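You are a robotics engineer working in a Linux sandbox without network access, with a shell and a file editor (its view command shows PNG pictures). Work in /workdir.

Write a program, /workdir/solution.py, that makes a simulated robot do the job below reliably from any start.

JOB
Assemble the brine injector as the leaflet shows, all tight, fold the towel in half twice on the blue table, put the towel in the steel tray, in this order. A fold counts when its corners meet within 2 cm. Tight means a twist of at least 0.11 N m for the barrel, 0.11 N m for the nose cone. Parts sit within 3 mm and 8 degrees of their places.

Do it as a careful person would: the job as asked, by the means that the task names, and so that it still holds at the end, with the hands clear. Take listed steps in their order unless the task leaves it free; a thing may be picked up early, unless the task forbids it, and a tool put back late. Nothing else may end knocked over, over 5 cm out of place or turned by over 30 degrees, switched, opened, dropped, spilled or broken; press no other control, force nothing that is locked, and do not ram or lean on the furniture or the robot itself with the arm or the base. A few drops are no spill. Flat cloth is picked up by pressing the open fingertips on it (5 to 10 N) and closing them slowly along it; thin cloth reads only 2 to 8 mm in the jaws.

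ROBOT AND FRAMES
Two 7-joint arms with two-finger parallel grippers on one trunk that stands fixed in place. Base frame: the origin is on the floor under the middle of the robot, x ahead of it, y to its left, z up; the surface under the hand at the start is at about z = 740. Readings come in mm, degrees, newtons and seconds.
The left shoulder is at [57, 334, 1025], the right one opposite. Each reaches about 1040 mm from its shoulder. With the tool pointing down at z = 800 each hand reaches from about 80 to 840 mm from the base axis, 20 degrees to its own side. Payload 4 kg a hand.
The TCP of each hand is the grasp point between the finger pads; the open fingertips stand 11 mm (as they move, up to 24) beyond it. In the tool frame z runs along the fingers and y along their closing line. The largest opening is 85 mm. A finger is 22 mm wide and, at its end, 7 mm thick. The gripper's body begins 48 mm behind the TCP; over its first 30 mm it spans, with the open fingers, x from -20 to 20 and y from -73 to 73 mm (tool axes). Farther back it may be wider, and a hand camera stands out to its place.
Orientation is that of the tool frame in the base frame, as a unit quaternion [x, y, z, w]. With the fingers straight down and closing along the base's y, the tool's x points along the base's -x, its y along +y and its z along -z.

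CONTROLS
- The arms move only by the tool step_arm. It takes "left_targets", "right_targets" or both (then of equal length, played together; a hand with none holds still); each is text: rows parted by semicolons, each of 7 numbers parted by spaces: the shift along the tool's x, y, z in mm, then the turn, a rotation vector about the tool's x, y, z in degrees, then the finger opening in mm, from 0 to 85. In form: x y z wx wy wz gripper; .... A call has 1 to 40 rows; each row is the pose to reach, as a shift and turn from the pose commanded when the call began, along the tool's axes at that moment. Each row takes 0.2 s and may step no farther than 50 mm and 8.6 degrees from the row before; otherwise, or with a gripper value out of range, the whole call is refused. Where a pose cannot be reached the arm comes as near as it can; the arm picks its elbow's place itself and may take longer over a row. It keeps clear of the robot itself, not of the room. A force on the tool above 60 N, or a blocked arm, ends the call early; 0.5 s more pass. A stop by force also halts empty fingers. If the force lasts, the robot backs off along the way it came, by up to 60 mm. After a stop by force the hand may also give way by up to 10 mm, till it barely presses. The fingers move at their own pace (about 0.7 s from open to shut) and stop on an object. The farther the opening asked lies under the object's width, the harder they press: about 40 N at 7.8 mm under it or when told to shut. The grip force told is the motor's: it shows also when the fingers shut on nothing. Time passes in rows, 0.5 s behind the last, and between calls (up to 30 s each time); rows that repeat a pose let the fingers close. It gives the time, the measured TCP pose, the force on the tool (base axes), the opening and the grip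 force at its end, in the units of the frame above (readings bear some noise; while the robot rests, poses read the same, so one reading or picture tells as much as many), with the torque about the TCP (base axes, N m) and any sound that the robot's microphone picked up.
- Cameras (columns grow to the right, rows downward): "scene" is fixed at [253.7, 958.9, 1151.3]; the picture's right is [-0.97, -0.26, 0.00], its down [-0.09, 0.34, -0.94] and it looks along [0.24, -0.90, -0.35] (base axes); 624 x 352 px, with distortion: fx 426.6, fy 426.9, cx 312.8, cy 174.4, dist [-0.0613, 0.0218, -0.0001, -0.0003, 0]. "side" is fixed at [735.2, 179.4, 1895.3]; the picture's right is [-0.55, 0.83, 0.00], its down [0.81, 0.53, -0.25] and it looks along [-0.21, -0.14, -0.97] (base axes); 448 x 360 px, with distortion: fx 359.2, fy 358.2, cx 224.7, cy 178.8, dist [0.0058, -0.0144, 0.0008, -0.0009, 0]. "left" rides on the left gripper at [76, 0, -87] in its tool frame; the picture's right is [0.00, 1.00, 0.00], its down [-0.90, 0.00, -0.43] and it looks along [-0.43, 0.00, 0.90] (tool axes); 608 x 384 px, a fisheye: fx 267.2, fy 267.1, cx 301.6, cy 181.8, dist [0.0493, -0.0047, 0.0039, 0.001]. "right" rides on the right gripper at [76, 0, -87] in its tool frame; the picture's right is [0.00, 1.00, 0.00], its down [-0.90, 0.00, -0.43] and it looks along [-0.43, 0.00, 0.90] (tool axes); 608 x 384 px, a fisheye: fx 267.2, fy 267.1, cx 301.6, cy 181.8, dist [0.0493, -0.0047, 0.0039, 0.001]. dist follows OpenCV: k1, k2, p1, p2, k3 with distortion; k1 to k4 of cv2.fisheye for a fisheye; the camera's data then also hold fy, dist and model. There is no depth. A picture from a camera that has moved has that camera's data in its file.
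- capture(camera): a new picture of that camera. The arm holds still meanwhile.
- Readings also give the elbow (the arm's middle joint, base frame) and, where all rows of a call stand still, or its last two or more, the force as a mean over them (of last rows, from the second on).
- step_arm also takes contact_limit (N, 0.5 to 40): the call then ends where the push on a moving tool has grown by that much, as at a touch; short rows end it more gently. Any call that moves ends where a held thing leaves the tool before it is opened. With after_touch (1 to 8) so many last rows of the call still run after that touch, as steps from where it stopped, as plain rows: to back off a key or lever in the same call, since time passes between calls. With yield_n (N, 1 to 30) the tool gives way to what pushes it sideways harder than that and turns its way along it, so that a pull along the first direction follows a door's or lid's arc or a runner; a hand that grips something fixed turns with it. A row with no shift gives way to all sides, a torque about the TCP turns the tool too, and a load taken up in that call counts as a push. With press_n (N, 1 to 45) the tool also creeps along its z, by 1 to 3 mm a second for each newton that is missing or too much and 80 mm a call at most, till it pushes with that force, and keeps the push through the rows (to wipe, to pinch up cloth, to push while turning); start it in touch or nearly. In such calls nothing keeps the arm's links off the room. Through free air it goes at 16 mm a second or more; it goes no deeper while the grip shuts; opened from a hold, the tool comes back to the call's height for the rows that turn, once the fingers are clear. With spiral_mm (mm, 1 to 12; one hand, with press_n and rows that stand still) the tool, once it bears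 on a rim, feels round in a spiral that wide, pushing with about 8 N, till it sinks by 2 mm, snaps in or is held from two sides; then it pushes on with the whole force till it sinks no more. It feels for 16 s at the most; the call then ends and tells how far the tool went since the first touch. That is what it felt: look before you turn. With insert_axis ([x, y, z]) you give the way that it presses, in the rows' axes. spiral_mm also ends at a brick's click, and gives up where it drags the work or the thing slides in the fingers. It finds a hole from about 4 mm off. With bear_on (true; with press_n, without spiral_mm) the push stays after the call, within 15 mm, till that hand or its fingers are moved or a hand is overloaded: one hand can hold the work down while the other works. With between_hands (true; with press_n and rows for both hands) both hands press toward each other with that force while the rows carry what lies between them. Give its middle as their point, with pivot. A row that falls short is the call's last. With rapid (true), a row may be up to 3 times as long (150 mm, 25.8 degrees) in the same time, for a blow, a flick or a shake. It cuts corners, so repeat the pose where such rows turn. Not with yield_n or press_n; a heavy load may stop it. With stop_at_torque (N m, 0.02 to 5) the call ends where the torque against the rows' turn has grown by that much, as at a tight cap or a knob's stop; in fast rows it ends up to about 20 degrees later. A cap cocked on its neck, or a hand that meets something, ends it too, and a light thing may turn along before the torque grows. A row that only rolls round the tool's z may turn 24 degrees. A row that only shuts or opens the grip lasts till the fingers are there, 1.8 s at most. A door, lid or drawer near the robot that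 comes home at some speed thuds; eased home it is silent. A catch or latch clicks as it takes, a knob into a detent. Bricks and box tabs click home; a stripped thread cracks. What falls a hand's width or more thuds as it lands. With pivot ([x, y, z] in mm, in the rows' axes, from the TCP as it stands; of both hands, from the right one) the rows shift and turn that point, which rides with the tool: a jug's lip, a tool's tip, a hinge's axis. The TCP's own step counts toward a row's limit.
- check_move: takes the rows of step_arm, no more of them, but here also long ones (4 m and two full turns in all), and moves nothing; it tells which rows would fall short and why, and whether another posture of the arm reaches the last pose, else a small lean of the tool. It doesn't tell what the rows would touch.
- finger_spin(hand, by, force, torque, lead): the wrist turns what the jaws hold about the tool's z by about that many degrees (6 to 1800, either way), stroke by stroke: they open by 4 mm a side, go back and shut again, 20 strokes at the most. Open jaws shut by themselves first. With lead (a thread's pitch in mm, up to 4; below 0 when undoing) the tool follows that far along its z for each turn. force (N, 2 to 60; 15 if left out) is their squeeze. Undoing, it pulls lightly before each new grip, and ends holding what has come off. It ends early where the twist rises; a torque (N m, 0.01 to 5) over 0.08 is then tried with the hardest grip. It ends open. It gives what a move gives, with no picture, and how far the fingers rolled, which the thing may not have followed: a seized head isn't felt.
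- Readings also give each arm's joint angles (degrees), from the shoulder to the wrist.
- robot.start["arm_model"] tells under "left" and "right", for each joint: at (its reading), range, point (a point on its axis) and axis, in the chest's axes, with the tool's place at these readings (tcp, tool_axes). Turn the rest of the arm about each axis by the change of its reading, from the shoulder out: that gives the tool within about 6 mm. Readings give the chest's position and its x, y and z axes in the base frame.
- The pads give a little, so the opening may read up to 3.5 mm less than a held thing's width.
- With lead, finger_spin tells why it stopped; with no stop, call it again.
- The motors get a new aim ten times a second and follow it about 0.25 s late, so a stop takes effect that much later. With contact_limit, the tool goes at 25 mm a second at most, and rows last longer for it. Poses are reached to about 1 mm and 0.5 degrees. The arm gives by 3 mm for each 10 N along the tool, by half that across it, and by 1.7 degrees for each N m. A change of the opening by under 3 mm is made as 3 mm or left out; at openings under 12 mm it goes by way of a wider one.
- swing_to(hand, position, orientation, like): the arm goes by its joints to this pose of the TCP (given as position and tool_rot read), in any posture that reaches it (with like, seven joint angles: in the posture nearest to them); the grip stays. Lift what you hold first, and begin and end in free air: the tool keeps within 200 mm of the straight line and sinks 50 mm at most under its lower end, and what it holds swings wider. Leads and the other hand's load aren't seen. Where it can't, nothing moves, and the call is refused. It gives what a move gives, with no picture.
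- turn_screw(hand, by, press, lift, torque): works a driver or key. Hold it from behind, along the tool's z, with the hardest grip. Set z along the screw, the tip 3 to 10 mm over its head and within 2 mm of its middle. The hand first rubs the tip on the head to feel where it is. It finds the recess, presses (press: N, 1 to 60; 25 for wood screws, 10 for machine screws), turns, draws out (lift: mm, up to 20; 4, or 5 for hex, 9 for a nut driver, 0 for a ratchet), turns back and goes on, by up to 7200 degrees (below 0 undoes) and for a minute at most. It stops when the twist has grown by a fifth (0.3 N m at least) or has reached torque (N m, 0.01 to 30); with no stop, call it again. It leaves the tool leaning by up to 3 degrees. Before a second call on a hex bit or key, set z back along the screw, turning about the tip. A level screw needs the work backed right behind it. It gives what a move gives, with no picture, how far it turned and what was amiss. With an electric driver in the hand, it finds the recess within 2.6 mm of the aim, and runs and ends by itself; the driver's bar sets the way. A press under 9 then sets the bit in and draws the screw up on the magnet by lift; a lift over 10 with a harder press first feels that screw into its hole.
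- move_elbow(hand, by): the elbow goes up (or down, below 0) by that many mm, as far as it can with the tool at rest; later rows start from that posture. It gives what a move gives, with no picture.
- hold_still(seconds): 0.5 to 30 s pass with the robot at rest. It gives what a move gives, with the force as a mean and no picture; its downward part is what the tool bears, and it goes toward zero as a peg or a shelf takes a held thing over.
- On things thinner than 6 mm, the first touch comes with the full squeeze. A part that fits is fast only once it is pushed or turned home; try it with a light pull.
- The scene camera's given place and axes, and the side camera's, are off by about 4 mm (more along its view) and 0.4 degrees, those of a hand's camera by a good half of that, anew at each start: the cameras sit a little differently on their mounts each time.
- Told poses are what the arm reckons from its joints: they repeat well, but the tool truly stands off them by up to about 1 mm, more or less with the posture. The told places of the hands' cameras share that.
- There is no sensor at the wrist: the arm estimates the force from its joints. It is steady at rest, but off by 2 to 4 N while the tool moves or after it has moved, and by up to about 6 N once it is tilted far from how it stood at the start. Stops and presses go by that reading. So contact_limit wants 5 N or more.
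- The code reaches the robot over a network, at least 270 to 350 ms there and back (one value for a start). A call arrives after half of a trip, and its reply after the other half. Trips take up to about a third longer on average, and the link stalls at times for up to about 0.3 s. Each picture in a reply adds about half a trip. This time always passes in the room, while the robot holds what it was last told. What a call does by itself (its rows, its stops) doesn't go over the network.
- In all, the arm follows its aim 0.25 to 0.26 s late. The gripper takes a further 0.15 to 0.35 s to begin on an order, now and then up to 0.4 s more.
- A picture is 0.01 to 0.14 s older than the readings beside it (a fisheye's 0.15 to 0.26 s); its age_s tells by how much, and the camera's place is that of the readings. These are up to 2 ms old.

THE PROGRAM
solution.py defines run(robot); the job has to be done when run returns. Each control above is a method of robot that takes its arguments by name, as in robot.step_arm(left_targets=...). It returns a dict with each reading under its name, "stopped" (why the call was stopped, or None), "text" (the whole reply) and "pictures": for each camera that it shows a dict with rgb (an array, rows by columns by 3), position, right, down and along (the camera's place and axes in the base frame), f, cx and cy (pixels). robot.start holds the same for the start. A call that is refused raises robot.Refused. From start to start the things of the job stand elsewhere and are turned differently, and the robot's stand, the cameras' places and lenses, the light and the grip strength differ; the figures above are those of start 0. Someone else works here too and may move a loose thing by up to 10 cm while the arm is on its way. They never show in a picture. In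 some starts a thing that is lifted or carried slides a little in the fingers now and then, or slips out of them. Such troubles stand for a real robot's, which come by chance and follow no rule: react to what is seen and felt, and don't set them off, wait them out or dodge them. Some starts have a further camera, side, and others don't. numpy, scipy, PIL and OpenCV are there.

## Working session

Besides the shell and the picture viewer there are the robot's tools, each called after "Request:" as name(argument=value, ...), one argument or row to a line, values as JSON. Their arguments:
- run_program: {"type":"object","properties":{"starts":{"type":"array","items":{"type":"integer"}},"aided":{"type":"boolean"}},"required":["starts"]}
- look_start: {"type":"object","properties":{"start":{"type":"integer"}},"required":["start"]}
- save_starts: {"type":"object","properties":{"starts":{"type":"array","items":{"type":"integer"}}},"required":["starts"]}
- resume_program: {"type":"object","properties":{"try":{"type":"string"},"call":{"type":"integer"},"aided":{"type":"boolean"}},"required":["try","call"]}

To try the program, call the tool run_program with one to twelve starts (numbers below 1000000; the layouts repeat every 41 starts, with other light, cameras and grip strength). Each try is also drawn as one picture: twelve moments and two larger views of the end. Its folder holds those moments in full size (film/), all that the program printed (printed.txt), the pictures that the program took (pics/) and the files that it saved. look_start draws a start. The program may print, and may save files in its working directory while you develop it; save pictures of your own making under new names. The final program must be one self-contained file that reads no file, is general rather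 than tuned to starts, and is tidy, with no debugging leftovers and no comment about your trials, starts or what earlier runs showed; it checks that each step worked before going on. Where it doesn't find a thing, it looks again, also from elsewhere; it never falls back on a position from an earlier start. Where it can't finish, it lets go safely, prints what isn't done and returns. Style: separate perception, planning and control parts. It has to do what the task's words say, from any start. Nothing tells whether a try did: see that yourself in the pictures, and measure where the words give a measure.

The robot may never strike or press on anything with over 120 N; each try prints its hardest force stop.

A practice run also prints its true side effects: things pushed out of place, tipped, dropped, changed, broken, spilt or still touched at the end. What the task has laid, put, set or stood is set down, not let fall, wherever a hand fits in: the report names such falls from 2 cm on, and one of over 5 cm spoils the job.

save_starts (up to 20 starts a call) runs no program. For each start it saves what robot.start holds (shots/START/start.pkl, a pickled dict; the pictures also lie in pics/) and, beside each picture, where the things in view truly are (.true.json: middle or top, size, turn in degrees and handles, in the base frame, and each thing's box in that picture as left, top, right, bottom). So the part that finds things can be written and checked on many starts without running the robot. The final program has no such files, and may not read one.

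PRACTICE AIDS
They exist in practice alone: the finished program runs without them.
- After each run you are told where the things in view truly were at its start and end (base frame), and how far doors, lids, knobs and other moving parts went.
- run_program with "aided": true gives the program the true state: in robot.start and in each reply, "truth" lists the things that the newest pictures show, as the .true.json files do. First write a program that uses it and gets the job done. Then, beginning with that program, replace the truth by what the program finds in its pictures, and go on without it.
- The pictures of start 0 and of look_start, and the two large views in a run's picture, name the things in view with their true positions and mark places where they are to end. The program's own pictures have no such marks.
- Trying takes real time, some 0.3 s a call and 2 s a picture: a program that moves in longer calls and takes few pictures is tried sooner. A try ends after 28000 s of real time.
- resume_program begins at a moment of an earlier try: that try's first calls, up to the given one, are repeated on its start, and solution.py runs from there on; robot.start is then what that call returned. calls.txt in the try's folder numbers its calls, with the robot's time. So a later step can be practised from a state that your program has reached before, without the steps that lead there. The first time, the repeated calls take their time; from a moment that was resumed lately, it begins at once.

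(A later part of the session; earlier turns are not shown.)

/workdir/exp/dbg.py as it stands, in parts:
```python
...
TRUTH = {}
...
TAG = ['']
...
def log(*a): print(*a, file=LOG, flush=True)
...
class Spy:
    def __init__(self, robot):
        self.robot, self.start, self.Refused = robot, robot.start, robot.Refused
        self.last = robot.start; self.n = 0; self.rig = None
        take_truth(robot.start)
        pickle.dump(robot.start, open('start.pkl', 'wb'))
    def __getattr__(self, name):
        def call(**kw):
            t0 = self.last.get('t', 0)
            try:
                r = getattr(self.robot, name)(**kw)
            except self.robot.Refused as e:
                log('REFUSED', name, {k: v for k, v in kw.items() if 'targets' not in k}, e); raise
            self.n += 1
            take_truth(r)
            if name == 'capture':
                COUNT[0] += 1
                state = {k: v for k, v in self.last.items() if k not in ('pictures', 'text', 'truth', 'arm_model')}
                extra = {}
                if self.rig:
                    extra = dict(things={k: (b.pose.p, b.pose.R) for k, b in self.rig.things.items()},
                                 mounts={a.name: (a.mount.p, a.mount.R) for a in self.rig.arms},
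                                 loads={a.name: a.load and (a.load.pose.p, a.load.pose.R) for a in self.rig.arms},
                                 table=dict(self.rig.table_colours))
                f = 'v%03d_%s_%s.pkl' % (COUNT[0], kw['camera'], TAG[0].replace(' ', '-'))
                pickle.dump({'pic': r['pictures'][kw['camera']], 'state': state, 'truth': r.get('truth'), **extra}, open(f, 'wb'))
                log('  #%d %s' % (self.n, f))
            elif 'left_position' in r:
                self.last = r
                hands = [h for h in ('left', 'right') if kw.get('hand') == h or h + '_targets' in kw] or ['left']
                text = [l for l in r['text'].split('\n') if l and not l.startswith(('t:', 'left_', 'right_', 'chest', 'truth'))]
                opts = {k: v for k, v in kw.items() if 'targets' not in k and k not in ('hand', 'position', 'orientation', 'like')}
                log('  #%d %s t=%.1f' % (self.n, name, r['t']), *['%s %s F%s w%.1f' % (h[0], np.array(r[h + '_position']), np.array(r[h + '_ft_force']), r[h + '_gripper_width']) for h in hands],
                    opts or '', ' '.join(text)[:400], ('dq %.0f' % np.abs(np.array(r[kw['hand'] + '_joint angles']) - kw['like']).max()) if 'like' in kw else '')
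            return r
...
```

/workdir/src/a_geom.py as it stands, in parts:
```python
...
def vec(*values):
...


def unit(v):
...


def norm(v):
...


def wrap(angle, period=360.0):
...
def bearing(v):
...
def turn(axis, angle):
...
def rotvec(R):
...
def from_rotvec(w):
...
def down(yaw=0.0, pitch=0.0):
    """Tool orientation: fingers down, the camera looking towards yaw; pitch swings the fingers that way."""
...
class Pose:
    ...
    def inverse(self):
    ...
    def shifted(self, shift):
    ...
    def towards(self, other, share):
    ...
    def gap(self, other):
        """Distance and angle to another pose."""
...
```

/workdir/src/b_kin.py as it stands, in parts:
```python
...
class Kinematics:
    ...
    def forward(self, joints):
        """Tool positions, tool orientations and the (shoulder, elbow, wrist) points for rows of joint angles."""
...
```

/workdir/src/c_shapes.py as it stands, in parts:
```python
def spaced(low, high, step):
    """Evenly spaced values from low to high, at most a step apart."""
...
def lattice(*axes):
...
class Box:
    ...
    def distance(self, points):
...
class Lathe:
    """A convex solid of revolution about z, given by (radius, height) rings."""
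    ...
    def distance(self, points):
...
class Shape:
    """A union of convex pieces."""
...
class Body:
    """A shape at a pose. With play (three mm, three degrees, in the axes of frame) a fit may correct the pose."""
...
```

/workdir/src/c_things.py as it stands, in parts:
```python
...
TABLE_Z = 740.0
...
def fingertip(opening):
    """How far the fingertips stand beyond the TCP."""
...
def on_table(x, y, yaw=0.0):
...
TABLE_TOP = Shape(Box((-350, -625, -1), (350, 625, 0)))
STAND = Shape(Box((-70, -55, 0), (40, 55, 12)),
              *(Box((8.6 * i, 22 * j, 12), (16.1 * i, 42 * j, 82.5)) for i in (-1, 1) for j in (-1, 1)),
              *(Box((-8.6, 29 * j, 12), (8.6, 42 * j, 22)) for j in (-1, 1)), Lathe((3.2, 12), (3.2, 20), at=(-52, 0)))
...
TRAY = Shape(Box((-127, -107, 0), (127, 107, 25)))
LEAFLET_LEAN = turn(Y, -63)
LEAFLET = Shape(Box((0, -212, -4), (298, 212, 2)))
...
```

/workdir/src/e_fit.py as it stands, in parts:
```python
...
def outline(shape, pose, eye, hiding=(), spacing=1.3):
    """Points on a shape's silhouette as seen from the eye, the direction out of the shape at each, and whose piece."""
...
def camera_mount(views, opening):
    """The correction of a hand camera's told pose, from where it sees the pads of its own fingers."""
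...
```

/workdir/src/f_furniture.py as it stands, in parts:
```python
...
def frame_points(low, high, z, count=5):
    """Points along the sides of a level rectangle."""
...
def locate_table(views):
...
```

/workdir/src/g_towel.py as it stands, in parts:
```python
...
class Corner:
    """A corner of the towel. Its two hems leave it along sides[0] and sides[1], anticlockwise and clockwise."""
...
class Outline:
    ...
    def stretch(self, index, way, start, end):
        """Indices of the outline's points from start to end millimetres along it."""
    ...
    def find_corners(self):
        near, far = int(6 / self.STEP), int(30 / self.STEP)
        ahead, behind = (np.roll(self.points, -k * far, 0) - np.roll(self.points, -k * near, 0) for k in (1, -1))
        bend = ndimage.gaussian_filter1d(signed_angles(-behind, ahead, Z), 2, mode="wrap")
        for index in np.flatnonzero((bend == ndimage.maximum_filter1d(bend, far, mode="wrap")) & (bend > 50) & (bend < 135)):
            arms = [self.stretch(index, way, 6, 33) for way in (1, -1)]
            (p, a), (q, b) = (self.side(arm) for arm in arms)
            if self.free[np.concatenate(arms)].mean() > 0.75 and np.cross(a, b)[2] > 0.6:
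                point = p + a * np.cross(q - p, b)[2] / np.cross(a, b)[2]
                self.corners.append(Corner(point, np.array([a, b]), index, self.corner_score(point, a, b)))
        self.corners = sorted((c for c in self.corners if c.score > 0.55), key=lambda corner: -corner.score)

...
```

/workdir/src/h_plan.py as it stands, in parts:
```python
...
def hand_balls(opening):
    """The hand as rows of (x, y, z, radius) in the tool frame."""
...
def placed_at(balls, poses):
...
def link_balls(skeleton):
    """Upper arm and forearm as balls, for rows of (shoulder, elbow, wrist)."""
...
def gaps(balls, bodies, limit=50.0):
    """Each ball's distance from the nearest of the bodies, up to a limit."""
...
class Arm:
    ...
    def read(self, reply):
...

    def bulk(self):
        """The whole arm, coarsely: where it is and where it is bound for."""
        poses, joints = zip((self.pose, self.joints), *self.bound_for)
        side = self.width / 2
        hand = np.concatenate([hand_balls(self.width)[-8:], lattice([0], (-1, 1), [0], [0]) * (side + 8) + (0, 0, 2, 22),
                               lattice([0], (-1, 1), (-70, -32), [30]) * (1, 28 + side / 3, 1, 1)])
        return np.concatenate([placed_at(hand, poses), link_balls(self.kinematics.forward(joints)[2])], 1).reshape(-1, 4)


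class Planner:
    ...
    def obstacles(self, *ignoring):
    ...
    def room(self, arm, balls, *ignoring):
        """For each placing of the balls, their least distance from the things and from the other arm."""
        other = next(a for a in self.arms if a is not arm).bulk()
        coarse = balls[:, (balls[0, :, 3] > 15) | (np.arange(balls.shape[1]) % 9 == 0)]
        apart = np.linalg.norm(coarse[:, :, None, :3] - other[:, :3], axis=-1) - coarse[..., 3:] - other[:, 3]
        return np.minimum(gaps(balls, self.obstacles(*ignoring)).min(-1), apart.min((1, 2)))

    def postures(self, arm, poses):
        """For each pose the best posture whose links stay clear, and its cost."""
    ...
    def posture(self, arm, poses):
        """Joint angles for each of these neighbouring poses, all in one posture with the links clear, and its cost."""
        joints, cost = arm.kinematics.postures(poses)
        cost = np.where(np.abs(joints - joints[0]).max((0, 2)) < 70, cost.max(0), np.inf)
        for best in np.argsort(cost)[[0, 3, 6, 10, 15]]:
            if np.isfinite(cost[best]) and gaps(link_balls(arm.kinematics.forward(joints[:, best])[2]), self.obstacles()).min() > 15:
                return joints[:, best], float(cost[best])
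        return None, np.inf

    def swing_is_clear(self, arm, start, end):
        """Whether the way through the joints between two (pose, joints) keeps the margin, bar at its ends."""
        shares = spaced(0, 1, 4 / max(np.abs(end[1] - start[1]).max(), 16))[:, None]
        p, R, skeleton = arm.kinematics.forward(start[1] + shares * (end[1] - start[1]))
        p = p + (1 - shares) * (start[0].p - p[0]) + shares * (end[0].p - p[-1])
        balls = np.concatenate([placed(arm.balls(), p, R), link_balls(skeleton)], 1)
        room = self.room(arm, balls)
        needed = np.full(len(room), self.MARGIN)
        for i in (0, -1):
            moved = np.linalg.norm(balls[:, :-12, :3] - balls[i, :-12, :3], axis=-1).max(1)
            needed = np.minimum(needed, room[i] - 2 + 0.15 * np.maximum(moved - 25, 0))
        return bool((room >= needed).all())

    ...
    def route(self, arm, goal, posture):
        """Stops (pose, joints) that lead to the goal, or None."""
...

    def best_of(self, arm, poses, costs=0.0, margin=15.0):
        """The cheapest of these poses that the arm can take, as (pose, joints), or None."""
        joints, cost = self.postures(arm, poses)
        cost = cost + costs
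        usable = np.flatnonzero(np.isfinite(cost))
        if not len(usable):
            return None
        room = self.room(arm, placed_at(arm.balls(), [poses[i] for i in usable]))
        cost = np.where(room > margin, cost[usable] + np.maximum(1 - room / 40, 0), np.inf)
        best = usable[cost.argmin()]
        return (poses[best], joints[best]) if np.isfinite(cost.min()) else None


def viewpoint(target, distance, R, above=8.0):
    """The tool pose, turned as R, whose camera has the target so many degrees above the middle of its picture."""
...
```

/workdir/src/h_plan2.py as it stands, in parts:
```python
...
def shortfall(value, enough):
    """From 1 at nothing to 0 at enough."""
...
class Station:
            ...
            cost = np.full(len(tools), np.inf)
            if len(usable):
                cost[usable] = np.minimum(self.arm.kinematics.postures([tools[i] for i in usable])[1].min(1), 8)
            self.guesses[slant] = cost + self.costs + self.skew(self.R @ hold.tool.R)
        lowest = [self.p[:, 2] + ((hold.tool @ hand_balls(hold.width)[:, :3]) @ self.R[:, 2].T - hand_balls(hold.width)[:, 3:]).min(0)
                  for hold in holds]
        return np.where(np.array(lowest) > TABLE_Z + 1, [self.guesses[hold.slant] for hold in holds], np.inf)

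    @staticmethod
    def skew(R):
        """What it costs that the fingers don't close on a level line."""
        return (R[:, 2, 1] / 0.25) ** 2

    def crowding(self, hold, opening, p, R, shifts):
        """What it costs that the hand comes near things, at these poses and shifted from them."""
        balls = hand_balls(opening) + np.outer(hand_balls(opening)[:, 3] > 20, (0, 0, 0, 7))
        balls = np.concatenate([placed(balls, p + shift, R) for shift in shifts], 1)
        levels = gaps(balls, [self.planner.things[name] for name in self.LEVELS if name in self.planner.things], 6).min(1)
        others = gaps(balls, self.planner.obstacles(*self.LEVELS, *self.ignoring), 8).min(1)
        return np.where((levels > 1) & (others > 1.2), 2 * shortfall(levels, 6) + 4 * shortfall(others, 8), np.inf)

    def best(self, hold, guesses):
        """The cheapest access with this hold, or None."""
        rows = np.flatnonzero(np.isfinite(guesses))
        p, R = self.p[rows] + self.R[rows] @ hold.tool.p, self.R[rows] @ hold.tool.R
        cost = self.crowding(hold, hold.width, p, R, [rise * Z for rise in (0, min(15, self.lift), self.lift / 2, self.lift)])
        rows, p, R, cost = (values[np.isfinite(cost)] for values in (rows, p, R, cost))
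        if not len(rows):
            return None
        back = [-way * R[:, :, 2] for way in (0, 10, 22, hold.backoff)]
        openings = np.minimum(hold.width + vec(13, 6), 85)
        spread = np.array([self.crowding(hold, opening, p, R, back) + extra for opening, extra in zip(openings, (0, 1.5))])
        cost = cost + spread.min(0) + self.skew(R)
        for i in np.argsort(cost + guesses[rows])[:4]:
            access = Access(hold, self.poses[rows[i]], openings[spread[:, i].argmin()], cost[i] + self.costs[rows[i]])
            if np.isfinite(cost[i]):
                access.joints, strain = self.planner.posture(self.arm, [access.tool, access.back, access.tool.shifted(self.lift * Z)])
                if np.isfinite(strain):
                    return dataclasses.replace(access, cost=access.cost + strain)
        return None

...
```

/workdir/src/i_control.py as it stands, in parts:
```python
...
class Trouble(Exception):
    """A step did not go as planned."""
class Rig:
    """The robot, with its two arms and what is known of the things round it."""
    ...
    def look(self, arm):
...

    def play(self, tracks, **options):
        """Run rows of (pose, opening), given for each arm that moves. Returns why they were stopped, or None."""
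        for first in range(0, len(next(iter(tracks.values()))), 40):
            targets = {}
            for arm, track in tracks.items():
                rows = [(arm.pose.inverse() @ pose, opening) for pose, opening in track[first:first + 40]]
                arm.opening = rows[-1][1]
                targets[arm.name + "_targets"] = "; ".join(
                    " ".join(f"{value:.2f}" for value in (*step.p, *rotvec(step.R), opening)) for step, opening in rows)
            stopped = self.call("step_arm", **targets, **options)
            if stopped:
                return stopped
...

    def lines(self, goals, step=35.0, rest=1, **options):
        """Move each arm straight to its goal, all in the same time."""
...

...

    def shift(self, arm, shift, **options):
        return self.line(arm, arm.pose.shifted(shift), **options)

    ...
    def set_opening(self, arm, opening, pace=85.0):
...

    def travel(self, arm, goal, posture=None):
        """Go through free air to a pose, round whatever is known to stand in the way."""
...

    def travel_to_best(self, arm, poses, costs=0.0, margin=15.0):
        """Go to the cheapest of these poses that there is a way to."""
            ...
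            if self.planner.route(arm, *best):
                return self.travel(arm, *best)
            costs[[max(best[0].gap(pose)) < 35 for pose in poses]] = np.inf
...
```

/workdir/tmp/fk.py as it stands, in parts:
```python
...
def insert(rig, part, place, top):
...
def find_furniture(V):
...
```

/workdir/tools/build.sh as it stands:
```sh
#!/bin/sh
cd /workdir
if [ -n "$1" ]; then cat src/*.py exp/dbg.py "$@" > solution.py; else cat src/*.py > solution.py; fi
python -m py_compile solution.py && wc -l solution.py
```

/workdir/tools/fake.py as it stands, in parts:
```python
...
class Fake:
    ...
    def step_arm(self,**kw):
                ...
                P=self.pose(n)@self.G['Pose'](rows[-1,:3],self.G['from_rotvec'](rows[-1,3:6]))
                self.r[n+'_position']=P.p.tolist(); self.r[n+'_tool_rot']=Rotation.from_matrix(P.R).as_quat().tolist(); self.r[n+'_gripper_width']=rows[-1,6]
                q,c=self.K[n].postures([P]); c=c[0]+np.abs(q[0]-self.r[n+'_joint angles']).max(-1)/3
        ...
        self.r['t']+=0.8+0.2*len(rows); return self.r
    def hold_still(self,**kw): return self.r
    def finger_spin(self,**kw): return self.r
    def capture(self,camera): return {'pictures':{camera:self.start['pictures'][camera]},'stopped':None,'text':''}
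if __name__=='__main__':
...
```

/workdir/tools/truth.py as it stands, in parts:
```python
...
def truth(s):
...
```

View /workdir/tmp/a.png

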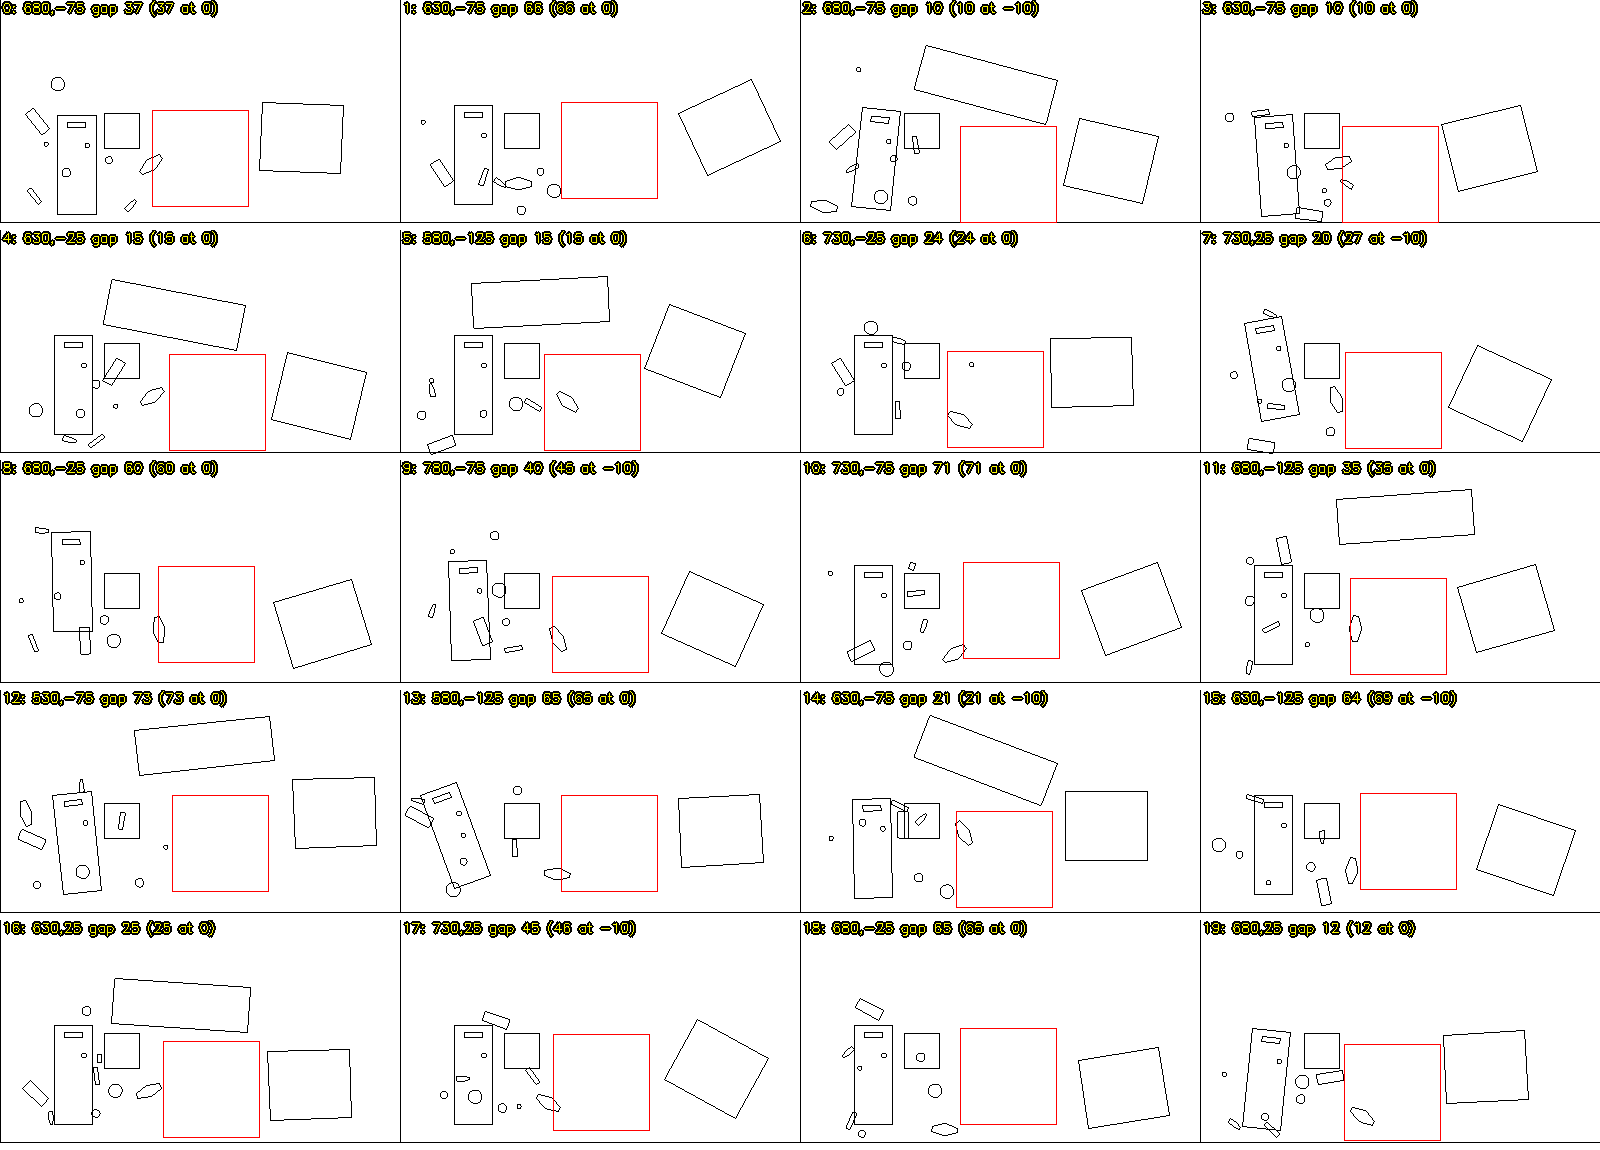

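```bash
cd /workdir; python - <<'E'
s=open('src/h_plan.py').read()
s=s.replace('''    def bulk(self):
        """The whole arm, coarsely: where it is and where it is bound for."""
        poses, joints = zip((self.pose, self.joints), *self.bound_for)
        side = self.width / 2
        hand = np.concatenate([hand_balls(self.width)[-8:], lattice([0], (-1, 1), [0], [0]) * (side + 8) + (0, 0, 2, 22),
                               lattice([0], (-1, 1), (-70, -32), [30]) * (1, 28 + side / 3, 1, 1)])
        return np.concatenate([placed_at(hand, poses), link_balls(self.kinematics.forward(joints)[2])], 1).reshape(-1, 4)
''','''    def bulk(self, poses, joints, opening):
        """The whole arm, coarsely, at each of these poses."""
        side = opening / 2
        hand = np.concatenate([hand_balls(opening)[-8:], lattice([0], (-1, 1), [0], [0]) * (side + 8) + (0, 0, 2, 22),
                               lattice([0], (-1, 1), (-70, -32), [30]) * (1, 28 + side / 3, 1, 1)])
        return np.concatenate([placed_at(hand, poses), link_balls(self.kinematics.forward(joints)[2])], 1)

    def claimed(self):
        """The room that the arm takes up where it is and where it is bound for."""
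        return self.bulk(*zip((self.pose, self.joints), *self.bound_for), self.width).reshape(-1, 4)

    def sweep(self, start, end, step):
        """Tool positions, tool orientations and skeletons on the way through the joints between two (pose, joints)."""
        shares = spaced(0, 1, step / max(np.abs(end[1] - start[1]).max(), 16))[:, None]
        p, R, skeleton = self.kinematics.forward(start[1] + shares * (end[1] - start[1]))
        errors = [rotvec(R[i].T @ stop[0].R) for i, stop in ((0, start), (-1, end))]
        return (p + (1 - shares) * (start[0].p - p[0]) + shares * (end[0].p - p[-1]),
                R @ from_rotvec((1 - shares) * errors[0] + shares * errors[1]), skeleton)


def apart(balls, others):
    """For each row of both, the least distance between two sets of balls."""
    distances = np.linalg.norm(balls[:, :, None, :3] - others[:, None, :, :3], axis=-1)
    return (distances - balls[:, :, None, 3] - others[:, None, :, 3]).min((1, 2))
''')
s=s.replace('''        other = next(a for a in self.arms if a is not arm).bulk()
''','''        other = next(a for a in self.arms if a is not arm).claimed()
''')
s=s.replace('''        apart = np.linalg.norm(coarse[:, :, None, :3] - other[:, :3], axis=-1) - coarse[..., 3:] - other[:, 3]
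        return np.minimum(gaps(balls, self.obstacles(*ignoring)).min(-1), apart.min((1, 2)))
''','''        return np.minimum(gaps(balls, self.obstacles(*ignoring)).min(-1), apart(coarse, other[None]))
''')
s=s.replace('''        cost = np.where(np.abs(joints - joints[0]).max((0, 2)) < 70, cost.max(0), np.inf)
''','''        cost = np.where(np.abs(np.diff(joints, axis=0)).max((0, 2)) < 60, cost.max(0), np.inf)
''')
s=s.replace('''        shares = spaced(0, 1, 4 / max(np.abs(end[1] - start[1]).max(), 16))[:, None]
        p, R, skeleton = arm.kinematics.forward(start[1] + shares * (end[1] - start[1]))
        p = p + (1 - shares) * (start[0].p - p[0]) + shares * (end[0].p - p[-1])
''','''        p, R, skeleton = arm.sweep(start, end, 4)
''')
s=s.replace('''    def best_of(self''','''    def rows_for(self, arm, start, end):
        """The way between two stops as poses a row apart, or None where the elbow or the wrist has to be led."""
        p, R, skeleton = arm.sweep(start, end, 1)
        if start[1][5] * end[1][5] < 300 or gaps(link_balls(skeleton[::6])[:, :-1], self.obstacles(), 60).min() < 60:
            return None
        poses = [Pose(*pair) for pair in zip(p, R)]
        progress = np.cumsum([0] + [max(a.gap(b) / vec(40, 7.3)) for a, b in itertools.pairwise(poses)])
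        return [poses[min(i, len(poses) - 1)] for i in np.searchsorted(progress, spaced(0, progress[-1], 1)[1:])]

    def best_of(self''')
s+='''

def through(poses, counts):
    """Poses on the straight lines between these, so many on each."""
    return [a.towards(b, (i + 1) / count) for (a, b), count in zip(itertools.pairwise(poses), counts) for i in range(count)]


def paces(paths, step, turn_by):
    """How many steps each leg takes where several paths are run in the same time."""
    needs = [[max(a.gap(b) / vec(step, turn_by)) for a, b in itertools.pairwise(path)] for path in paths]
    return np.maximum(np.ceil(np.max(needs, axis=0)), 1).astype(int)
'''
open('src/h_plan.py','w').write(s)

s=open('src/i_control.py').read()
a=s.index('    def lines('); b=s.index('    def shift(')
s=s[:a]+'''    def follow(self, paths, step=35.0, rest=1, **options):
        """Move each arm on straight lines through the poses of its path, all in the same time."""
        paths = {arm: [arm.pose, *path] for arm, path in paths.items()}
        counts = paces(paths.values(), step, 7.5)
        return self.play({arm: [(pose, arm.opening) for pose in through(path, counts) + path[-1:] * rest]
                          for arm, path in paths.items()}, **options)

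    def line(self, arm, *path, **options):
        return self.follow({arm: path}, **options)

'''+s[b:]
a=s.index('    def play('); b=s.index('    def follow(')
s=s[:a]+'''    @staticmethod
    def rows(arm, track):
        steps = [(arm.pose.inverse() @ pose, opening) for pose, opening in track]
        return "; ".join(" ".join(f"{value:.2f}" for value in (*step.p, *rotvec(step.R), opening)) for step, opening in steps)

    def play(self, tracks, **options):
        """Run rows of (pose, opening), given for each arm that moves. Returns why they were stopped, or None."""
        for first in range(0, len(next(iter(tracks.values()))), 40):
            targets = {}
            for arm, track in tracks.items():
                targets[arm.name + "_targets"] = self.rows(arm, track[first:first + 40])
                arm.opening = track[first:first + 40][-1][1]
            stopped = self.call("step_arm", **targets, **options)
            if stopped:
                return stopped
        return None

    def in_reach(self, arm, poses):
        rows = self.rows(arm, [(pose, arm.opening) for pose in poses[::-math.ceil(len(poses) / 40)][::-1]])
        try:
            return "every row is in reach" in self.robot.check_move(**{arm.name + "_targets": rows})["text"]
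        except self.robot.Refused:
            return False

'''+s[b:]
a=s.index('    def travel(self'); b=s.index('    def travel_to_best')
s=s[:a]+'''    def travel(self, arm, goal, posture=None, opening=None):
        """Go through free air to a pose, round whatever is known to stand in the way."""
        if posture is None:
            joints, cost = self.planner.postures(arm, [goal])
            if np.isinf(cost[0]):
                raise Trouble(f"the {arm.name} arm does not reach {goal.p.round()}")
            posture = joints[0]
        stops = self.planner.route(arm, goal, posture)
        if stops is None:
            raise Trouble(f"the {arm.name} arm has no clear way to {goal.p.round()}")
        legs = [self.planner.rows_for(arm, *pair) for pair in itertools.pairwise([(arm.pose, arm.joints), *stops])]
        opening = arm.opening if opening is None else opening
        if None not in legs and self.in_reach(arm, [*sum(legs, []), goal]):
            self.expect_free(arm, self.play({arm: [(pose, opening) for pose in [*sum(legs, []), goal]]}))
            return
        for pose, joints in stops:
            if max(arm.pose.gap(pose)) > 0.3:
                self.expect_free(arm, self.call("swing_to", hand=arm.name, position=pose.p.tolist(), like=joints.tolist(),
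                                                orientation=Rotation.from_matrix(pose.R).as_quat().tolist()))
        if abs(opening - arm.opening) > 2:
            self.set_opening(arm, opening)

    @staticmethod
    def expect_free(arm, stopped):
        if stopped:
            raise Trouble(f"the {arm.name} arm was stopped on its way: {stopped}")

'''+s[b:]
s=s.replace('def travel_to_best(self, arm, poses, costs=0.0, margin=15.0):','def travel_to_best(self, arm, poses, costs=0.0, margin=15.0, opening=None):').replace('return self.travel(arm, *best)','return self.travel(arm, *best, opening)')
open('src/i_control.py','w').write(s)

s=open('tools/fake.py').read()
s=s.replace("    def hold_still(","    def check_move(self,**kw): return {'text':'every row is in reach','stopped':None}\n    def hold_still(")
open('tools/fake.py','w').write(s)
s=open('exp/dbg.py').read()
s=s.replace("            elif 'left_position' in r:","            elif name == 'check_move':\n                if 'every row is in reach' not in r['text']: log('  #%d check' % self.n, r['text'][:300])\n            elif 'left_position' in r:")
s=s.replace("opts or '', ' '","opts or '', 'rows %d' % (1 + [v for k, v in kw.items() if 'targets' in k][0].count(';')) if name == 'step_arm' else '', 'q%d' % dq, ' '")
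s=s.replace("                self.last = r\n","                dq = max(np.abs(np.array(r[h + '_joint angles']) - self.last[h + '_joint angles']).max() for h in ('left', 'right'))\n                self.last = r\n")
s=s.replace("if l and not l.startswith(('t:', 'left_', 'right_', 'chest', 'truth'))]","if l and not l.startswith(('t:', 'left_', 'right_', 'chest', 'truth')) and 'joints allow a turn' not in l]")
open('exp/dbg.py','w').write(s)
E
cat > src/h_plan3.py <<'E'


# ---------------------------------------------------------------------------
# Planning: how to handle the towel
# ---------------------------------------------------------------------------

@dataclasses.dataclass
class Nip:
    """Where the fingertips hold the cloth. They close along the outward direction; the hand leans that way."""

    point: np.ndarray
    outward: np.ndarray
    lean: float = 0.0

    def tool(self, side, pitch):
        R = turn(np.cross(Z, self.outward), self.lean) @ down(bearing(self.outward) + 90 * side, pitch)
        return Pose(self.point - fingertip(0) * R[:, 2] + 11 * abs(math.sin(math.radians(pitch))) * Z, R)


def abreast(middle, outward, span, lean=0.0, count=2):
    """Nips side by side, from the right to the left of the outward direction."""
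    return [Nip(middle + k * span * np.cross(Z, outward), outward, lean) for k in ((-0.5, 0.5) if count == 2 else (0,))]


@dataclasses.dataclass
class Course:
    """One hand's share in handling the cloth: a pose above the first nip, then one for each stage."""

    arm: Arm
    poses: list
    joints: np.ndarray
    cost: float
    bulk: np.ndarray


def courses_for(planner, arm, nips, opening, counts):
    """The ways in which one arm can pinch the cloth at the first of these nips and take it through the others."""
    courses = []
    for side, pitch in itertools.product((1, -1), (0, 14, -14, 26)):
        poses = [nip.tool(side, pitch) for nip in nips]
        poses.insert(0, poses[0].shifted(70 * Z))
        way = [poses[0], *through(poses, counts)]
        joints, strain = planner.posture(arm, way)
        if joints is None:
            continue
        balls = [placed_at(hand_balls(width), part) for width, part in ((opening, way[:counts[0] + 1]), (20, way[counts[0]:]))]
        room = min(gaps(b, planner.obstacles("table", "towel"), 25).min() for b in balls)
        if room > 5:
            cost = strain + abs(pitch) / 14 + 4 * shortfall(room, 25) + np.abs(joints[0] - arm.joints).max() / 150
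            courses.append(Course(arm, poses, joints[0], cost, arm.bulk(way, joints, 20)))
    return courses


def plan_handling(planner, options, opening):
    """The cheapest courses, one for each nip, among options of (stages, cost), and that option; a stage is a list of nips."""
    best, least = (None, None), np.inf
    for option in sorted(options, key=lambda option: option[1]):
        stages, cost = option
        if cost >= least - 1:
            break
        hands = list(zip(*stages))
        counts = [2, *paces([[nip.tool(1, 0) for nip in nips] for nips in hands], 60, 20)]
        for arms in itertools.permutations(planner.arms, len(hands)):
            for courses in itertools.product(*(courses_for(planner, *pair, opening, counts) for pair in zip(arms, hands))):
                total = cost + sum(course.cost for course in courses)
                if total < least and len(courses) == 2:
                    room = apart(courses[0].bulk, courses[1].bulk).min()
                    total += 4 * shortfall(room, 45) if room > 12 else np.inf
                if total < least:
                    best, least = (courses, option), total
    return best


def free_square(things, side=TOWEL_SIDE):
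    """The middle of the place on the table where the spread towel has most room."""
    table = things["table top"].pose
    middles = table @ lattice(np.arange(-200, -100, 5), np.arange(-150, 150, 5), [0])
    rims = middles[:, None] + frame_points(-vec(side, side) / 2, vec(side, side) / 2, 8, 13) @ table.R.T
    room = [things[name].distance(rims) - extra for name, extra in (("stand", 8), ("tray", 0), ("leaflet", 8), ("board", 0))
            if name in things] + [(table.inverse() @ rims)[..., 0] + 350]
    return middles[np.exp(-np.min(room, axis=2) / 12).sum(0).argmin()]


def hem_nip(outline, index, inset):
    """The nip so far inside a point of the outline."""
    _, along = outline.side(outline.stretch(index, 1, -15, 15))
    outward = np.cross(along, Z)
    return Nip(vec(*outline.points[index, :2], TABLE_Z) - inset * outward, outward)


def corner_nip(corner, hem, inset, aside):
    """The nip so far inside one of a corner's hems (0 or 1) and so far from the other."""
    outward = np.cross(corner.sides[hem], Z) * (1, -1)[hem]
    return Nip(vec(*corner.point[:2], TABLE_Z) + aside * corner.sides[hem] + inset * corner.sides[1 - hem], outward)


def spreading(nips, span, drop, place, things):
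    """Options for lifting the cloth by these nips till it hangs free (by drop) and drawing it out over the place."""
    options = []
    outward = unit(sum(nip.outward for nip in nips) if len(nips) == 1 else np.cross(nips[1].point - nips[0].point, Z))
    middle = np.mean([nip.point for nip in nips], axis=0)
    raised = [Nip(nip.point + 50 * Z, nip.outward) for nip in nips]
    for way, sense, lean in itertools.product((-X, X), (1, -1), (0, 25, 50)):
        swing = wrap(bearing(sense * way) - bearing(outward))
        end = place + way * (TOWEL_SIDE / 2 - 35) + 6 * Z
        runs = np.arange(drop + 50, 200, -10)
        run = next((r for r in runs if things["leaflet"].distance(end - r * way + np.outer((-1, 0, 1), 150 * Y) + 10 * Z).min() > 20), 200)
        top = end - run * way + (drop + 10) * Z
        stages = [nips, raised, abreast((middle + place) / 2 + 0.8 * drop * Z, turn(Z, swing / 2) @ outward, span, 0, len(nips)),
                  abreast(top, sense * way, span, sense * lean, len(nips)),
                  abreast(top + 30 * way - 12 * Z, sense * way, span, sense * lean, len(nips)),
                  abreast(end + 10 * Z, sense * way, span, sense * (15 if sense > 0 else 40), len(nips))]
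        options.append((stages, abs(swing) / 90 + 2 * (sense < 0) + lean / 50 + (drop + 50 - run) / 40 + 1.0 * (way[0] > 0)))
    return options
E
grep -n "check_move" -r exp/*.py runs/00[24]*/printed.txt | head -5
```

```text
exp/dbg.py:42:            elif name == 'check_move':
exp/e3.py:42:    r=rig.call('check_move',left_targets='0 0 -50 0 0 0 85; 0 0 -400 0 0 0 85; 0 0 0 0 0 -100 85')
exp/e3.py:44:    r=rig.call('check_move',left_targets='0 0 -20 0 0 0 85')
```

```bash
cd /workdir; cat >> src/h_plan3.py <<'E'


def folding(nips, targets, lean, height):
    """The stages of taking the cloth from the nips over to the targets."""
    reach = np.mean([norm(target - nip.point) for nip, target in zip(nips, targets)]) / 2
    arc = ((0.04, 0.35 * reach, 0), (0.22, 0.8 * reach, 0.2), (0.5, 0.95 * reach, 0.5), (0.8, 0.6 * reach, 0.9), (1, height, 1))
    return [nips] + [[Nip(nip.point + share * (target - nip.point) + rise * Z, nip.outward, -leaning * lean)
                      for nip, target in zip(nips, targets)] for share, rise, leaning in arc]
E
cat > exp/e6.py <<'E'
def opening_scene(robot):
    robot = Spy(robot); rig = robot.rig = Rig(robot); L, R = rig.arms
    V = [rig.view(a, robot.start['pictures'][a.name]) for a in rig.arms]
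    table, _ = locate_table(V)
    rig.things['lid'] = Body(Shape(Box((0, -600, 0), (340, 500, 265))), table)
    TAG[0] = 'over'
    for i, (arm, y) in enumerate(((L, 330), (R, -170))):
        poses = [Pose(vec(table.p[0] + dx, table.p[1] + y, 1065), down(yaw, pitch)) for dx in (-30, -80, -130, -200) for yaw in (160, 180, 200) for pitch in (-20, -30)]
        rig.travel_to_best(arm, poses, np.arange(len(poses)) / 12)
        V.append(rig.look(arm))
        arm.mount = camera_mount(V[i::2], arm.width)
        for v in V[i::2]: v.pose = v.pose @ arm.mount
    del rig.things['lid']
    rig.things.update({n: b for n, (b, sc) in find_furniture(V).items()})
    rig.things['injector'] = Body(Shape(Lathe((22, 70), (22, 240)), Box((-8, -40, 70), (8, 40, 85)), Lathe((8, 12), (8, 52), at=(-52, 0))), rig.things['stand'].pose)
    return robot, rig
def tw(): 
    t = TRUTH['towel']; return 'own %s open %s top %s' % ((np.array(t['own_corners']) - [0, 0, 740]).astype(int).tolist(), t['lies_open'], t['top_z'] - 740), {k: v for k, v in t.items() if k not in ('name', 'centre', 'corners', 'own_corners', 'lies_open', 'top_z', 'box')}
def aside(rig, arm, place):
    s = arm.kinematics.outward
    rig.travel_to_best(arm, [Pose(vec(max(place[0] + dx, 330), place[1] + s * dy, z), down(yaw)) for dx in (-80,) for dy in (330,) for z in (1030,) for yaw in range(0, 360, 15)], opening=60)
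def look_down(rig, place, tag):
    L, R = rig.arms; TAG[0] = tag
    aside(rig, L, place)
    C = [(yaw, pitch) for yaw in range(0, 360, 15) for pitch in (-10, 0, 10)]
    rig.travel_to_best(R, [viewpoint(place, 420, down(yaw, pitch), 13) for yaw, pitch in C], np.array([abs(p + 10) / 10 + abs(wrap(y, 90)) / 45 for y, p in C]), opening=85)
    view = rig.look(R); o = Outline(view, rig.things, place)
    own = np.array(TRUTH['towel']['own_corners'])
    log('LOOK', tag, 'area %.2f' % (o.area / 9e4), [(c.point[:2].round().tolist(), round(c.score, 2), int(np.linalg.norm(own - c.point, axis=1).min())) for c in o.corners], *tw())
    return o, own
def handle(rig, options, opening, release=30, tag='', scene_at=3):
    t0 = time.time(); courses, option = plan_handling(rig.planner, options, opening)
    if courses is None: raise Trouble('no handling')
    log('PLAN', tag, '%.1fs' % (time.time() - t0), 'optcost %.1f' % option[1], [(c.arm.name, round(c.cost, 1), c.poses[1].p, c.poses[1].R[:, 0].round(2), c.poses[1].R[:, 2].round(2), c.poses[-1].p) for c in courses])
    arms = [c.arm for c in courses]
    for arm in rig.arms:
        if arm not in arms: aside(rig, arm, PLACE[0])
    for c in sorted(courses, key=lambda c: c.arm is rig.left): rig.travel(c.arm, c.poses[0], c.joints, opening)
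    TAG[0] = tag + ' pre'
    for arm in arms: rig.look(arm)
    rig.follow({c.arm: [c.poses[1].shifted(10 * Z)] for c in courses}, step=15, rest=0)
    rig.play({c.arm: [(c.poses[1].shifted(10 * Z), w) for w in [opening] * 8 + list(np.linspace(opening, 0, 8)[1:]) + [0]] for c in courses}, press_n=7)
    rig.follow({c.arm: c.poses[2:3] for c in courses}, step=12)
    log('WIDTHS', tag, [a.width for a in arms])
    TAG[0] = tag + ' held'
    for arm in arms: rig.look(arm)
    if min(a.width for a in arms) > 0.6:
        rig.follow({c.arm: c.poses[3:2 + scene_at] for c in courses}, step=25)
        TAG[0] = tag + ' mid'; rig.look(arms[0]); log('MID', *tw()); rig.robot.capture(camera='scene')
        rig.follow({c.arm: c.poses[2 + scene_at:] for c in courses}, step=20)
        TAG[0] = tag + ' end'
        for arm in arms: rig.look(arm)
        log('END', [a.width for a in arms], *tw())
    else: rig.follow({c.arm: [c.poses[1].shifted(12 * Z)] for c in courses}, step=20)
    rig.play({a: [(a.pose, w) for w in (release / 2, release)] for a in arms})
    rig.follow({a: [a.pose @ Pose(-45 * Z), (a.pose @ Pose(-45 * Z)).shifted(30 * Z)] for a in arms}, step=12)
PLACE = [None]
VARIANTS = {0: (40, 28), 1: (30, 20), 2: (40, 12), 3: (40, 28), 5: (30, 20), 7: (40, 12), 10: (30, 8), 12: (30, 8)}
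def run(robot):
    robot, rig = opening_scene(robot); th = rig.things
    s = int(os.environ.get('FAKE', -1))
    key = {(558, -160): 0}
    import pickle as P
    try:
        s = min(STARTS, key=lambda k: norm(np.array(STARTS[k]) - TRUTH['towel']['centre'][:2]))
        opening, inset = VARIANTS[s]; side = 22; log('START', s, opening, inset)
        place = PLACE[0] = free_square(th); log('place', place)
        corners = None
        for attempt in range(5):
            o, own = look_down(rig, place if attempt else vec(*TRUTH['towel']['centre'][:2], 740), 'spread%d' % attempt)
            o.corners = [c for c in o.corners if np.linalg.norm(own - c.point, axis=1).min() < 18]
            if len(o.corners) == 4 and o.area > 0.93 * 9e4: corners = sorted(o.corners, key=lambda c: c.index); break
            runs = [(len(idx) * o.STEP + 100 * (other is not None), c, way, idx, other) for c in o.corners for way in (1, -1) for idx, other in [o.hem_from(c, way)]]
            log('runs', [int(r[0]) for r in runs]); options = []
            longest = max([r[0] for r in runs], default=0)
            for length, c, way, idx, other in runs:
                if length < max(115, longest - 40): continue
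                first = corner_nip(c, int(way < 0), inset, side)
                if other: second, span = corner_nip(other, int(way > 0), inset, side), 296 - 2 * side
                else: second, span = hem_nip(o, idx[-14], inset), 0.96 * (length - 20 - side)
                options += [(st, cost + (longest - length) / 20) for st, cost in spreading([first, second][::way], span, math.hypot(290 - inset, max(0, 260 - span)), place, th)]
            if not options:
                if o.corners:
                    c = o.corners[0]; out = -unit(c.sides.sum(0)); p = c.point
                else:
                    m = np.array(TRUTH['towel']['centre']); p = max((k for k in own if k[2] < 752), key=lambda k: norm(k - m)); out = unit((p - m) * [1, 1, 0]); log('TRUTH CORNER')
                options = spreading([Nip(vec(*p[:2], 740) - (inset + 10) * out, out)], 0, 385, place, th)
            handle(rig, options, opening, 40, 'spread%d' % attempt)
        if corners is None: raise Trouble('not flat')
        for fold in (1, 2):
            land = inset + opening / 2; options = []
            for i in range(4):
                a, b, c, d = (corners[(i + k) % 4] for k in range(4))
                if norm(a.point - d.point) < 250: continue
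                nips = [corner_nip(a, 0, inset, side), corner_nip(b, 1, inset, side)]
                targets = [corner_nip(d, 1, land, side).point, corner_nip(c, 0, land, side).point]
                for lean in (40, 20): options.append((folding(nips, targets, lean, 12 + 4 * fold), (40 - lean) / 5 + (2 + 2 * unit(d.point - a.point)[0]) * (fold == 1)))
            handle(rig, options, opening, 30, 'fold%d' % fold)
            o, own = look_down(rig, place, 'folded%d' % fold)
            rect = cv2.boxPoints(cv2.minAreaRect(np.float32(o.points[:, :2]))); rect = np.pad(rect, ((0, 0), (0, 1)), constant_values=740)
            if np.cross(rect[1] - rect[0], rect[2] - rect[1])[2] < 0: rect = rect[::-1]
            corners = [Corner(rect[i], np.array([unit(rect[(i + 1) % 4] - rect[i]), unit(rect[i - 1] - rect[i])]), i, 1) for i in range(4)]
            log('RECT', rect[:, :2].round().tolist())
    except Exception:
        log('FAIL', traceback.format_exc())
import os
E
python - <<'E' >> /workdir/exp/e6.py
import sys; sys.path.insert(0,'/workdir/tools')
from truth import truth
print('STARTS =',{s:truth(s)['towel']['centre'][:2] for s in (0,1,2,3,5,7,10,12)})
E
cd /workdir; tail -1 exp/e6.py; sed -i 's/if c.score > 0.55/if c.score > 0.35/' src/g_towel.py
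sed -i "s/^            if name == 'capture':/            if name == 'capture' and kw['camera'] == 'scene': pass\n            elif name == 'capture':/" exp/dbg.py
cat > tmp/fk2.py <<'E'
_O=Outline
class Outline:
    STEP=1.5; N=[0]
    def __init__(self,view,things,centre):
        self.N[0]+=1; self.area=3e4; self.corners=[]
        h=vec(150,150) if self.N[0]<4 else vec(75,150)
        c=PLACE[0]+(0 if self.N[0]<4 else -75*X); rect=c+np.array([[-1,-1,0],[1,-1,0],[1,1,0],[-1,1,0]])*vec(*h,0); self.points=rect
        if self.N[0]>1:
            self.corners=[Corner(rect[i], np.array([unit(rect[(i + 1) % 4] - rect[i]), unit(rect[i - 1] - rect[i])]), i, 1) for i in range(4)]
            TRUTH['towel']['own_corners']=rect.tolist()
        if self.N[0]>2: self.area=9e4
    def hem_from(self,c,way): return np.arange(200), self.corners[(c.index+way)%4]
_op=opening_scene
def opening_scene(robot):
    robot = Spy(robot); rig = robot.rig = Rig(robot); T=TRUTH; th=rig.things; t = np.array(T['blue table']['top'])
    th['table top'] = Body(TABLE_TOP, Pose(t)); th['stand'] = Body(STAND, Pose(t + [-50, 245, 0]), colour='white')
    th['tray']=Body(TRAY,on_table(*T['tray']['top'][:2],T['tray']['yaw']))
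    l=T.get('leaflet',{'yaw':-90,'centre':t+[150,80,0]}); R=turn(Z,wrap(l['yaw']+90,180)); th['leaflet']=Body(LEAFLET,Pose(vec(*l['centre'][:2],740)-R@vec(96,0,0),R@LEAFLET_LEAN))
    rig.things['injector'] = Body(Shape(Lathe((22, 70), (22, 240)), Box((-8, -40, 70), (8, 40, 85)), Lathe((8, 12), (8, 52), at=(-52, 0))), rig.things['stand'].pose)
    return robot,rig
E
sed -i "s/self.r\[n+'_gripper_width'\]=rows\[-1,6\]/self.r[n+'_gripper_width']=max(rows[-1,6],2.5)/; s/self.start\['pictures'\]\[camera\]},/self.start['pictures'][camera]},/" tools/fake.py
tools/build.sh exp/e6.py tmp/fk2.py; for s in 0 2 3 12; do python tools/fake.py $s; grep -A12 -E "FAIL" tmp/fake/log.txt | cut -c1-250;  grep -E "PLAN" tmp/fake/log.txt | sed 's/array//g; s/np.float64//g' | cut -c1-330; done
```

```text
STARTS = {0: [558.0, -160.0], 1: [441.0, -77.0], 2: [525.0, -96.0], 3: [508.0, -124.0], 5: [469.0, -171.0], 7: [587.0, 17.0], 10: [586.0, -155.0], 12: [354.0, -110.0]}
1932 solution.py
FAKE: out of reach left [663.  51. 853.]
0 sim 180 cpu 6.5 []
PLAN spread0 0.2s optcost 1.4 [('right', (0.7), ([ 483.1, -102.2,  764.4]), ([0.6, 0.8, 0. ]), ([ 0.,  0., -1.]), ([408.7, -75. , 779.6]))]
PLAN spread1 3.5s optcost 1.0 [('right', (0.6), ([ 652. , -203. ,  764.4]), ([-0., -1.,  0.]), ([ 0.,  0., -1.]), ([ 651.3, -201. ,  779.6])), ('left', (1.7), ([652. ,  53. , 764.4]), ([-0., -1.,  0.]), ([ 0.,  0., -1.]), ([651.3,  51. , 779.6]))]
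PLAN fold1 0.6s optcost 0.0 [('right', (5.7), ([ 652. , -197.1,  766.3]), ([-0. , -1. ,  0.2]), ([-0. , -0.2, -1. ]), ([ 412.8, -197.1,  776.8])), ('left', (1.5), ([652. ,  53. , 764.4]), ([-0., -1.,  0.]), ([ 0.,  0., -1.]), ([412.3,  53. , 774.7]))]
PLAN fold2 0.2s optcost 0.0 [('right', (3.0), ([ 396.1, -197. ,  766.3]), ([-1. ,  0. , -0.2]), ([ 0.2,  0. , -1. ]), ([396.1,  42.2, 780.8])), ('left', (1.5), ([ 508. , -197. ,  764.4]), ([1., 0., 0.]), ([ 0.,  0., -1.]), ([508. ,  42.7, 778.7]))]
2 sim 73 cpu 5.8 ['FAIL Traceback (most recent call last):']
FAIL Traceback (most recent call last):
  File "solution.py", line 1903, in run
    handle(rig, options, opening, 30, 'fold%d' % fold)
    ~~~~~~^^^^^^^^^^^^^^^^^^^^^^^^^^^^^^^^^^^^^^^^^^^^
  File "solution.py", line 1838, in handle
    if courses is None: raise Trouble('no handling')
                        ^^^^^^^^^^^^^^^^^^^^^^^^^^^^
Trouble: no handling

PLAN spread0 0.2s optcost 1.2 [('right', (0.5), ([420.9, -61. , 764.4]), ([0.3, 0.9, 0. ]), ([ 0.,  0., -1.]), ([ 453.7, -105. ,  779.6]))]
PLAN spread1 4.4s optcost 1.0 [('left', (0.6), ([437. ,  23. , 764.4]), ([-0., -1.,  0.]), ([ 0.,  0., -1.]), ([453.7,  21. , 779.6])), ('right', (1.8), ([ 437. , -233. ,  764.4]), ([-0.,  1.,  0.]), ([ 0.,  0., -1.]), ([ 453.7, -231. ,  779.6]))]
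12 sim 138 cpu 4.0 []
PLAN spread0 0.2s optcost 1.3 [('left', (0.7), ([261.3, -66.6, 764.4]), ([-0.4, -0.9,  0. ]), ([ 0.,  0., -1.]), ([ 273.7, -135. ,  779.6]))]
PLAN spread1 1.7s optcost 1.5 [('right', (0.2), ([ 537. , -263. ,  764.4]), ([-0.,  1.,  0.]), ([ 0.,  0., -1.]), ([ 516.3, -261. ,  779.6])), ('left', (0.7), ([537. ,  -7. , 764.4]), ([-0., -1.,  0.]), ([ 0.,  0., -1.]), ([516.3,  -9. , 779.6]))]
PLAN fold1 0.7s optcost 6.0 [('left', (2.2), ([ 272.9, -277. ,  766.3]), ([-1. ,  0. ,  0.2]), ([-0.2,  0. , -1. ]), ([272.9,   0.1, 780.9])), ('right', (0.7), ([ 523. , -277. ,  764.4]), ([-1.,  0.,  0.]), ([ 0.,  0., -1.]), ([523. ,   0.3, 778.9]))]
PLAN fold2 0.3s optcost 4.0 [('left', (2.2), ([ 267. , -277. ,  764.4]), ([-1.,  0.,  0.]), ([ 0.,  0., -1.]), ([267. ,   0.3, 782.9])), ('right', (2.0), ([ 378.9, -277. ,  766.3]), ([ 1. ,  0. , -0.2]), ([-0.2, -0. , -1. ]), ([378.9,   0.1, 784.9]))]Traceback (most recent call last):
  File "/workdir/tools/fake.py", line 38, in <module>
    F=Fake(int(s),G); G['run'](F); print(s,'sim %.0f cpu %.1f'%(F.r['t'],time.time()-t),[l.strip() for l in open('log.txt') if 'FAIL' in l])
                      ~~~~~~~~^^^
  File "solution.py", line 1865, in run
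    robot, rig = opening_scene(robot); th = rig.things
                 ~~~~~~~~~~~~~^^^^^^^
  File "solution.py", line 1929, in opening_scene
    th['tray']=Body(TRAY,on_table(*T['tray']['top'][:2],T['tray']['yaw']))
                                   ~~~~~~~~~^^^^^^^
KeyError: 'top'
```

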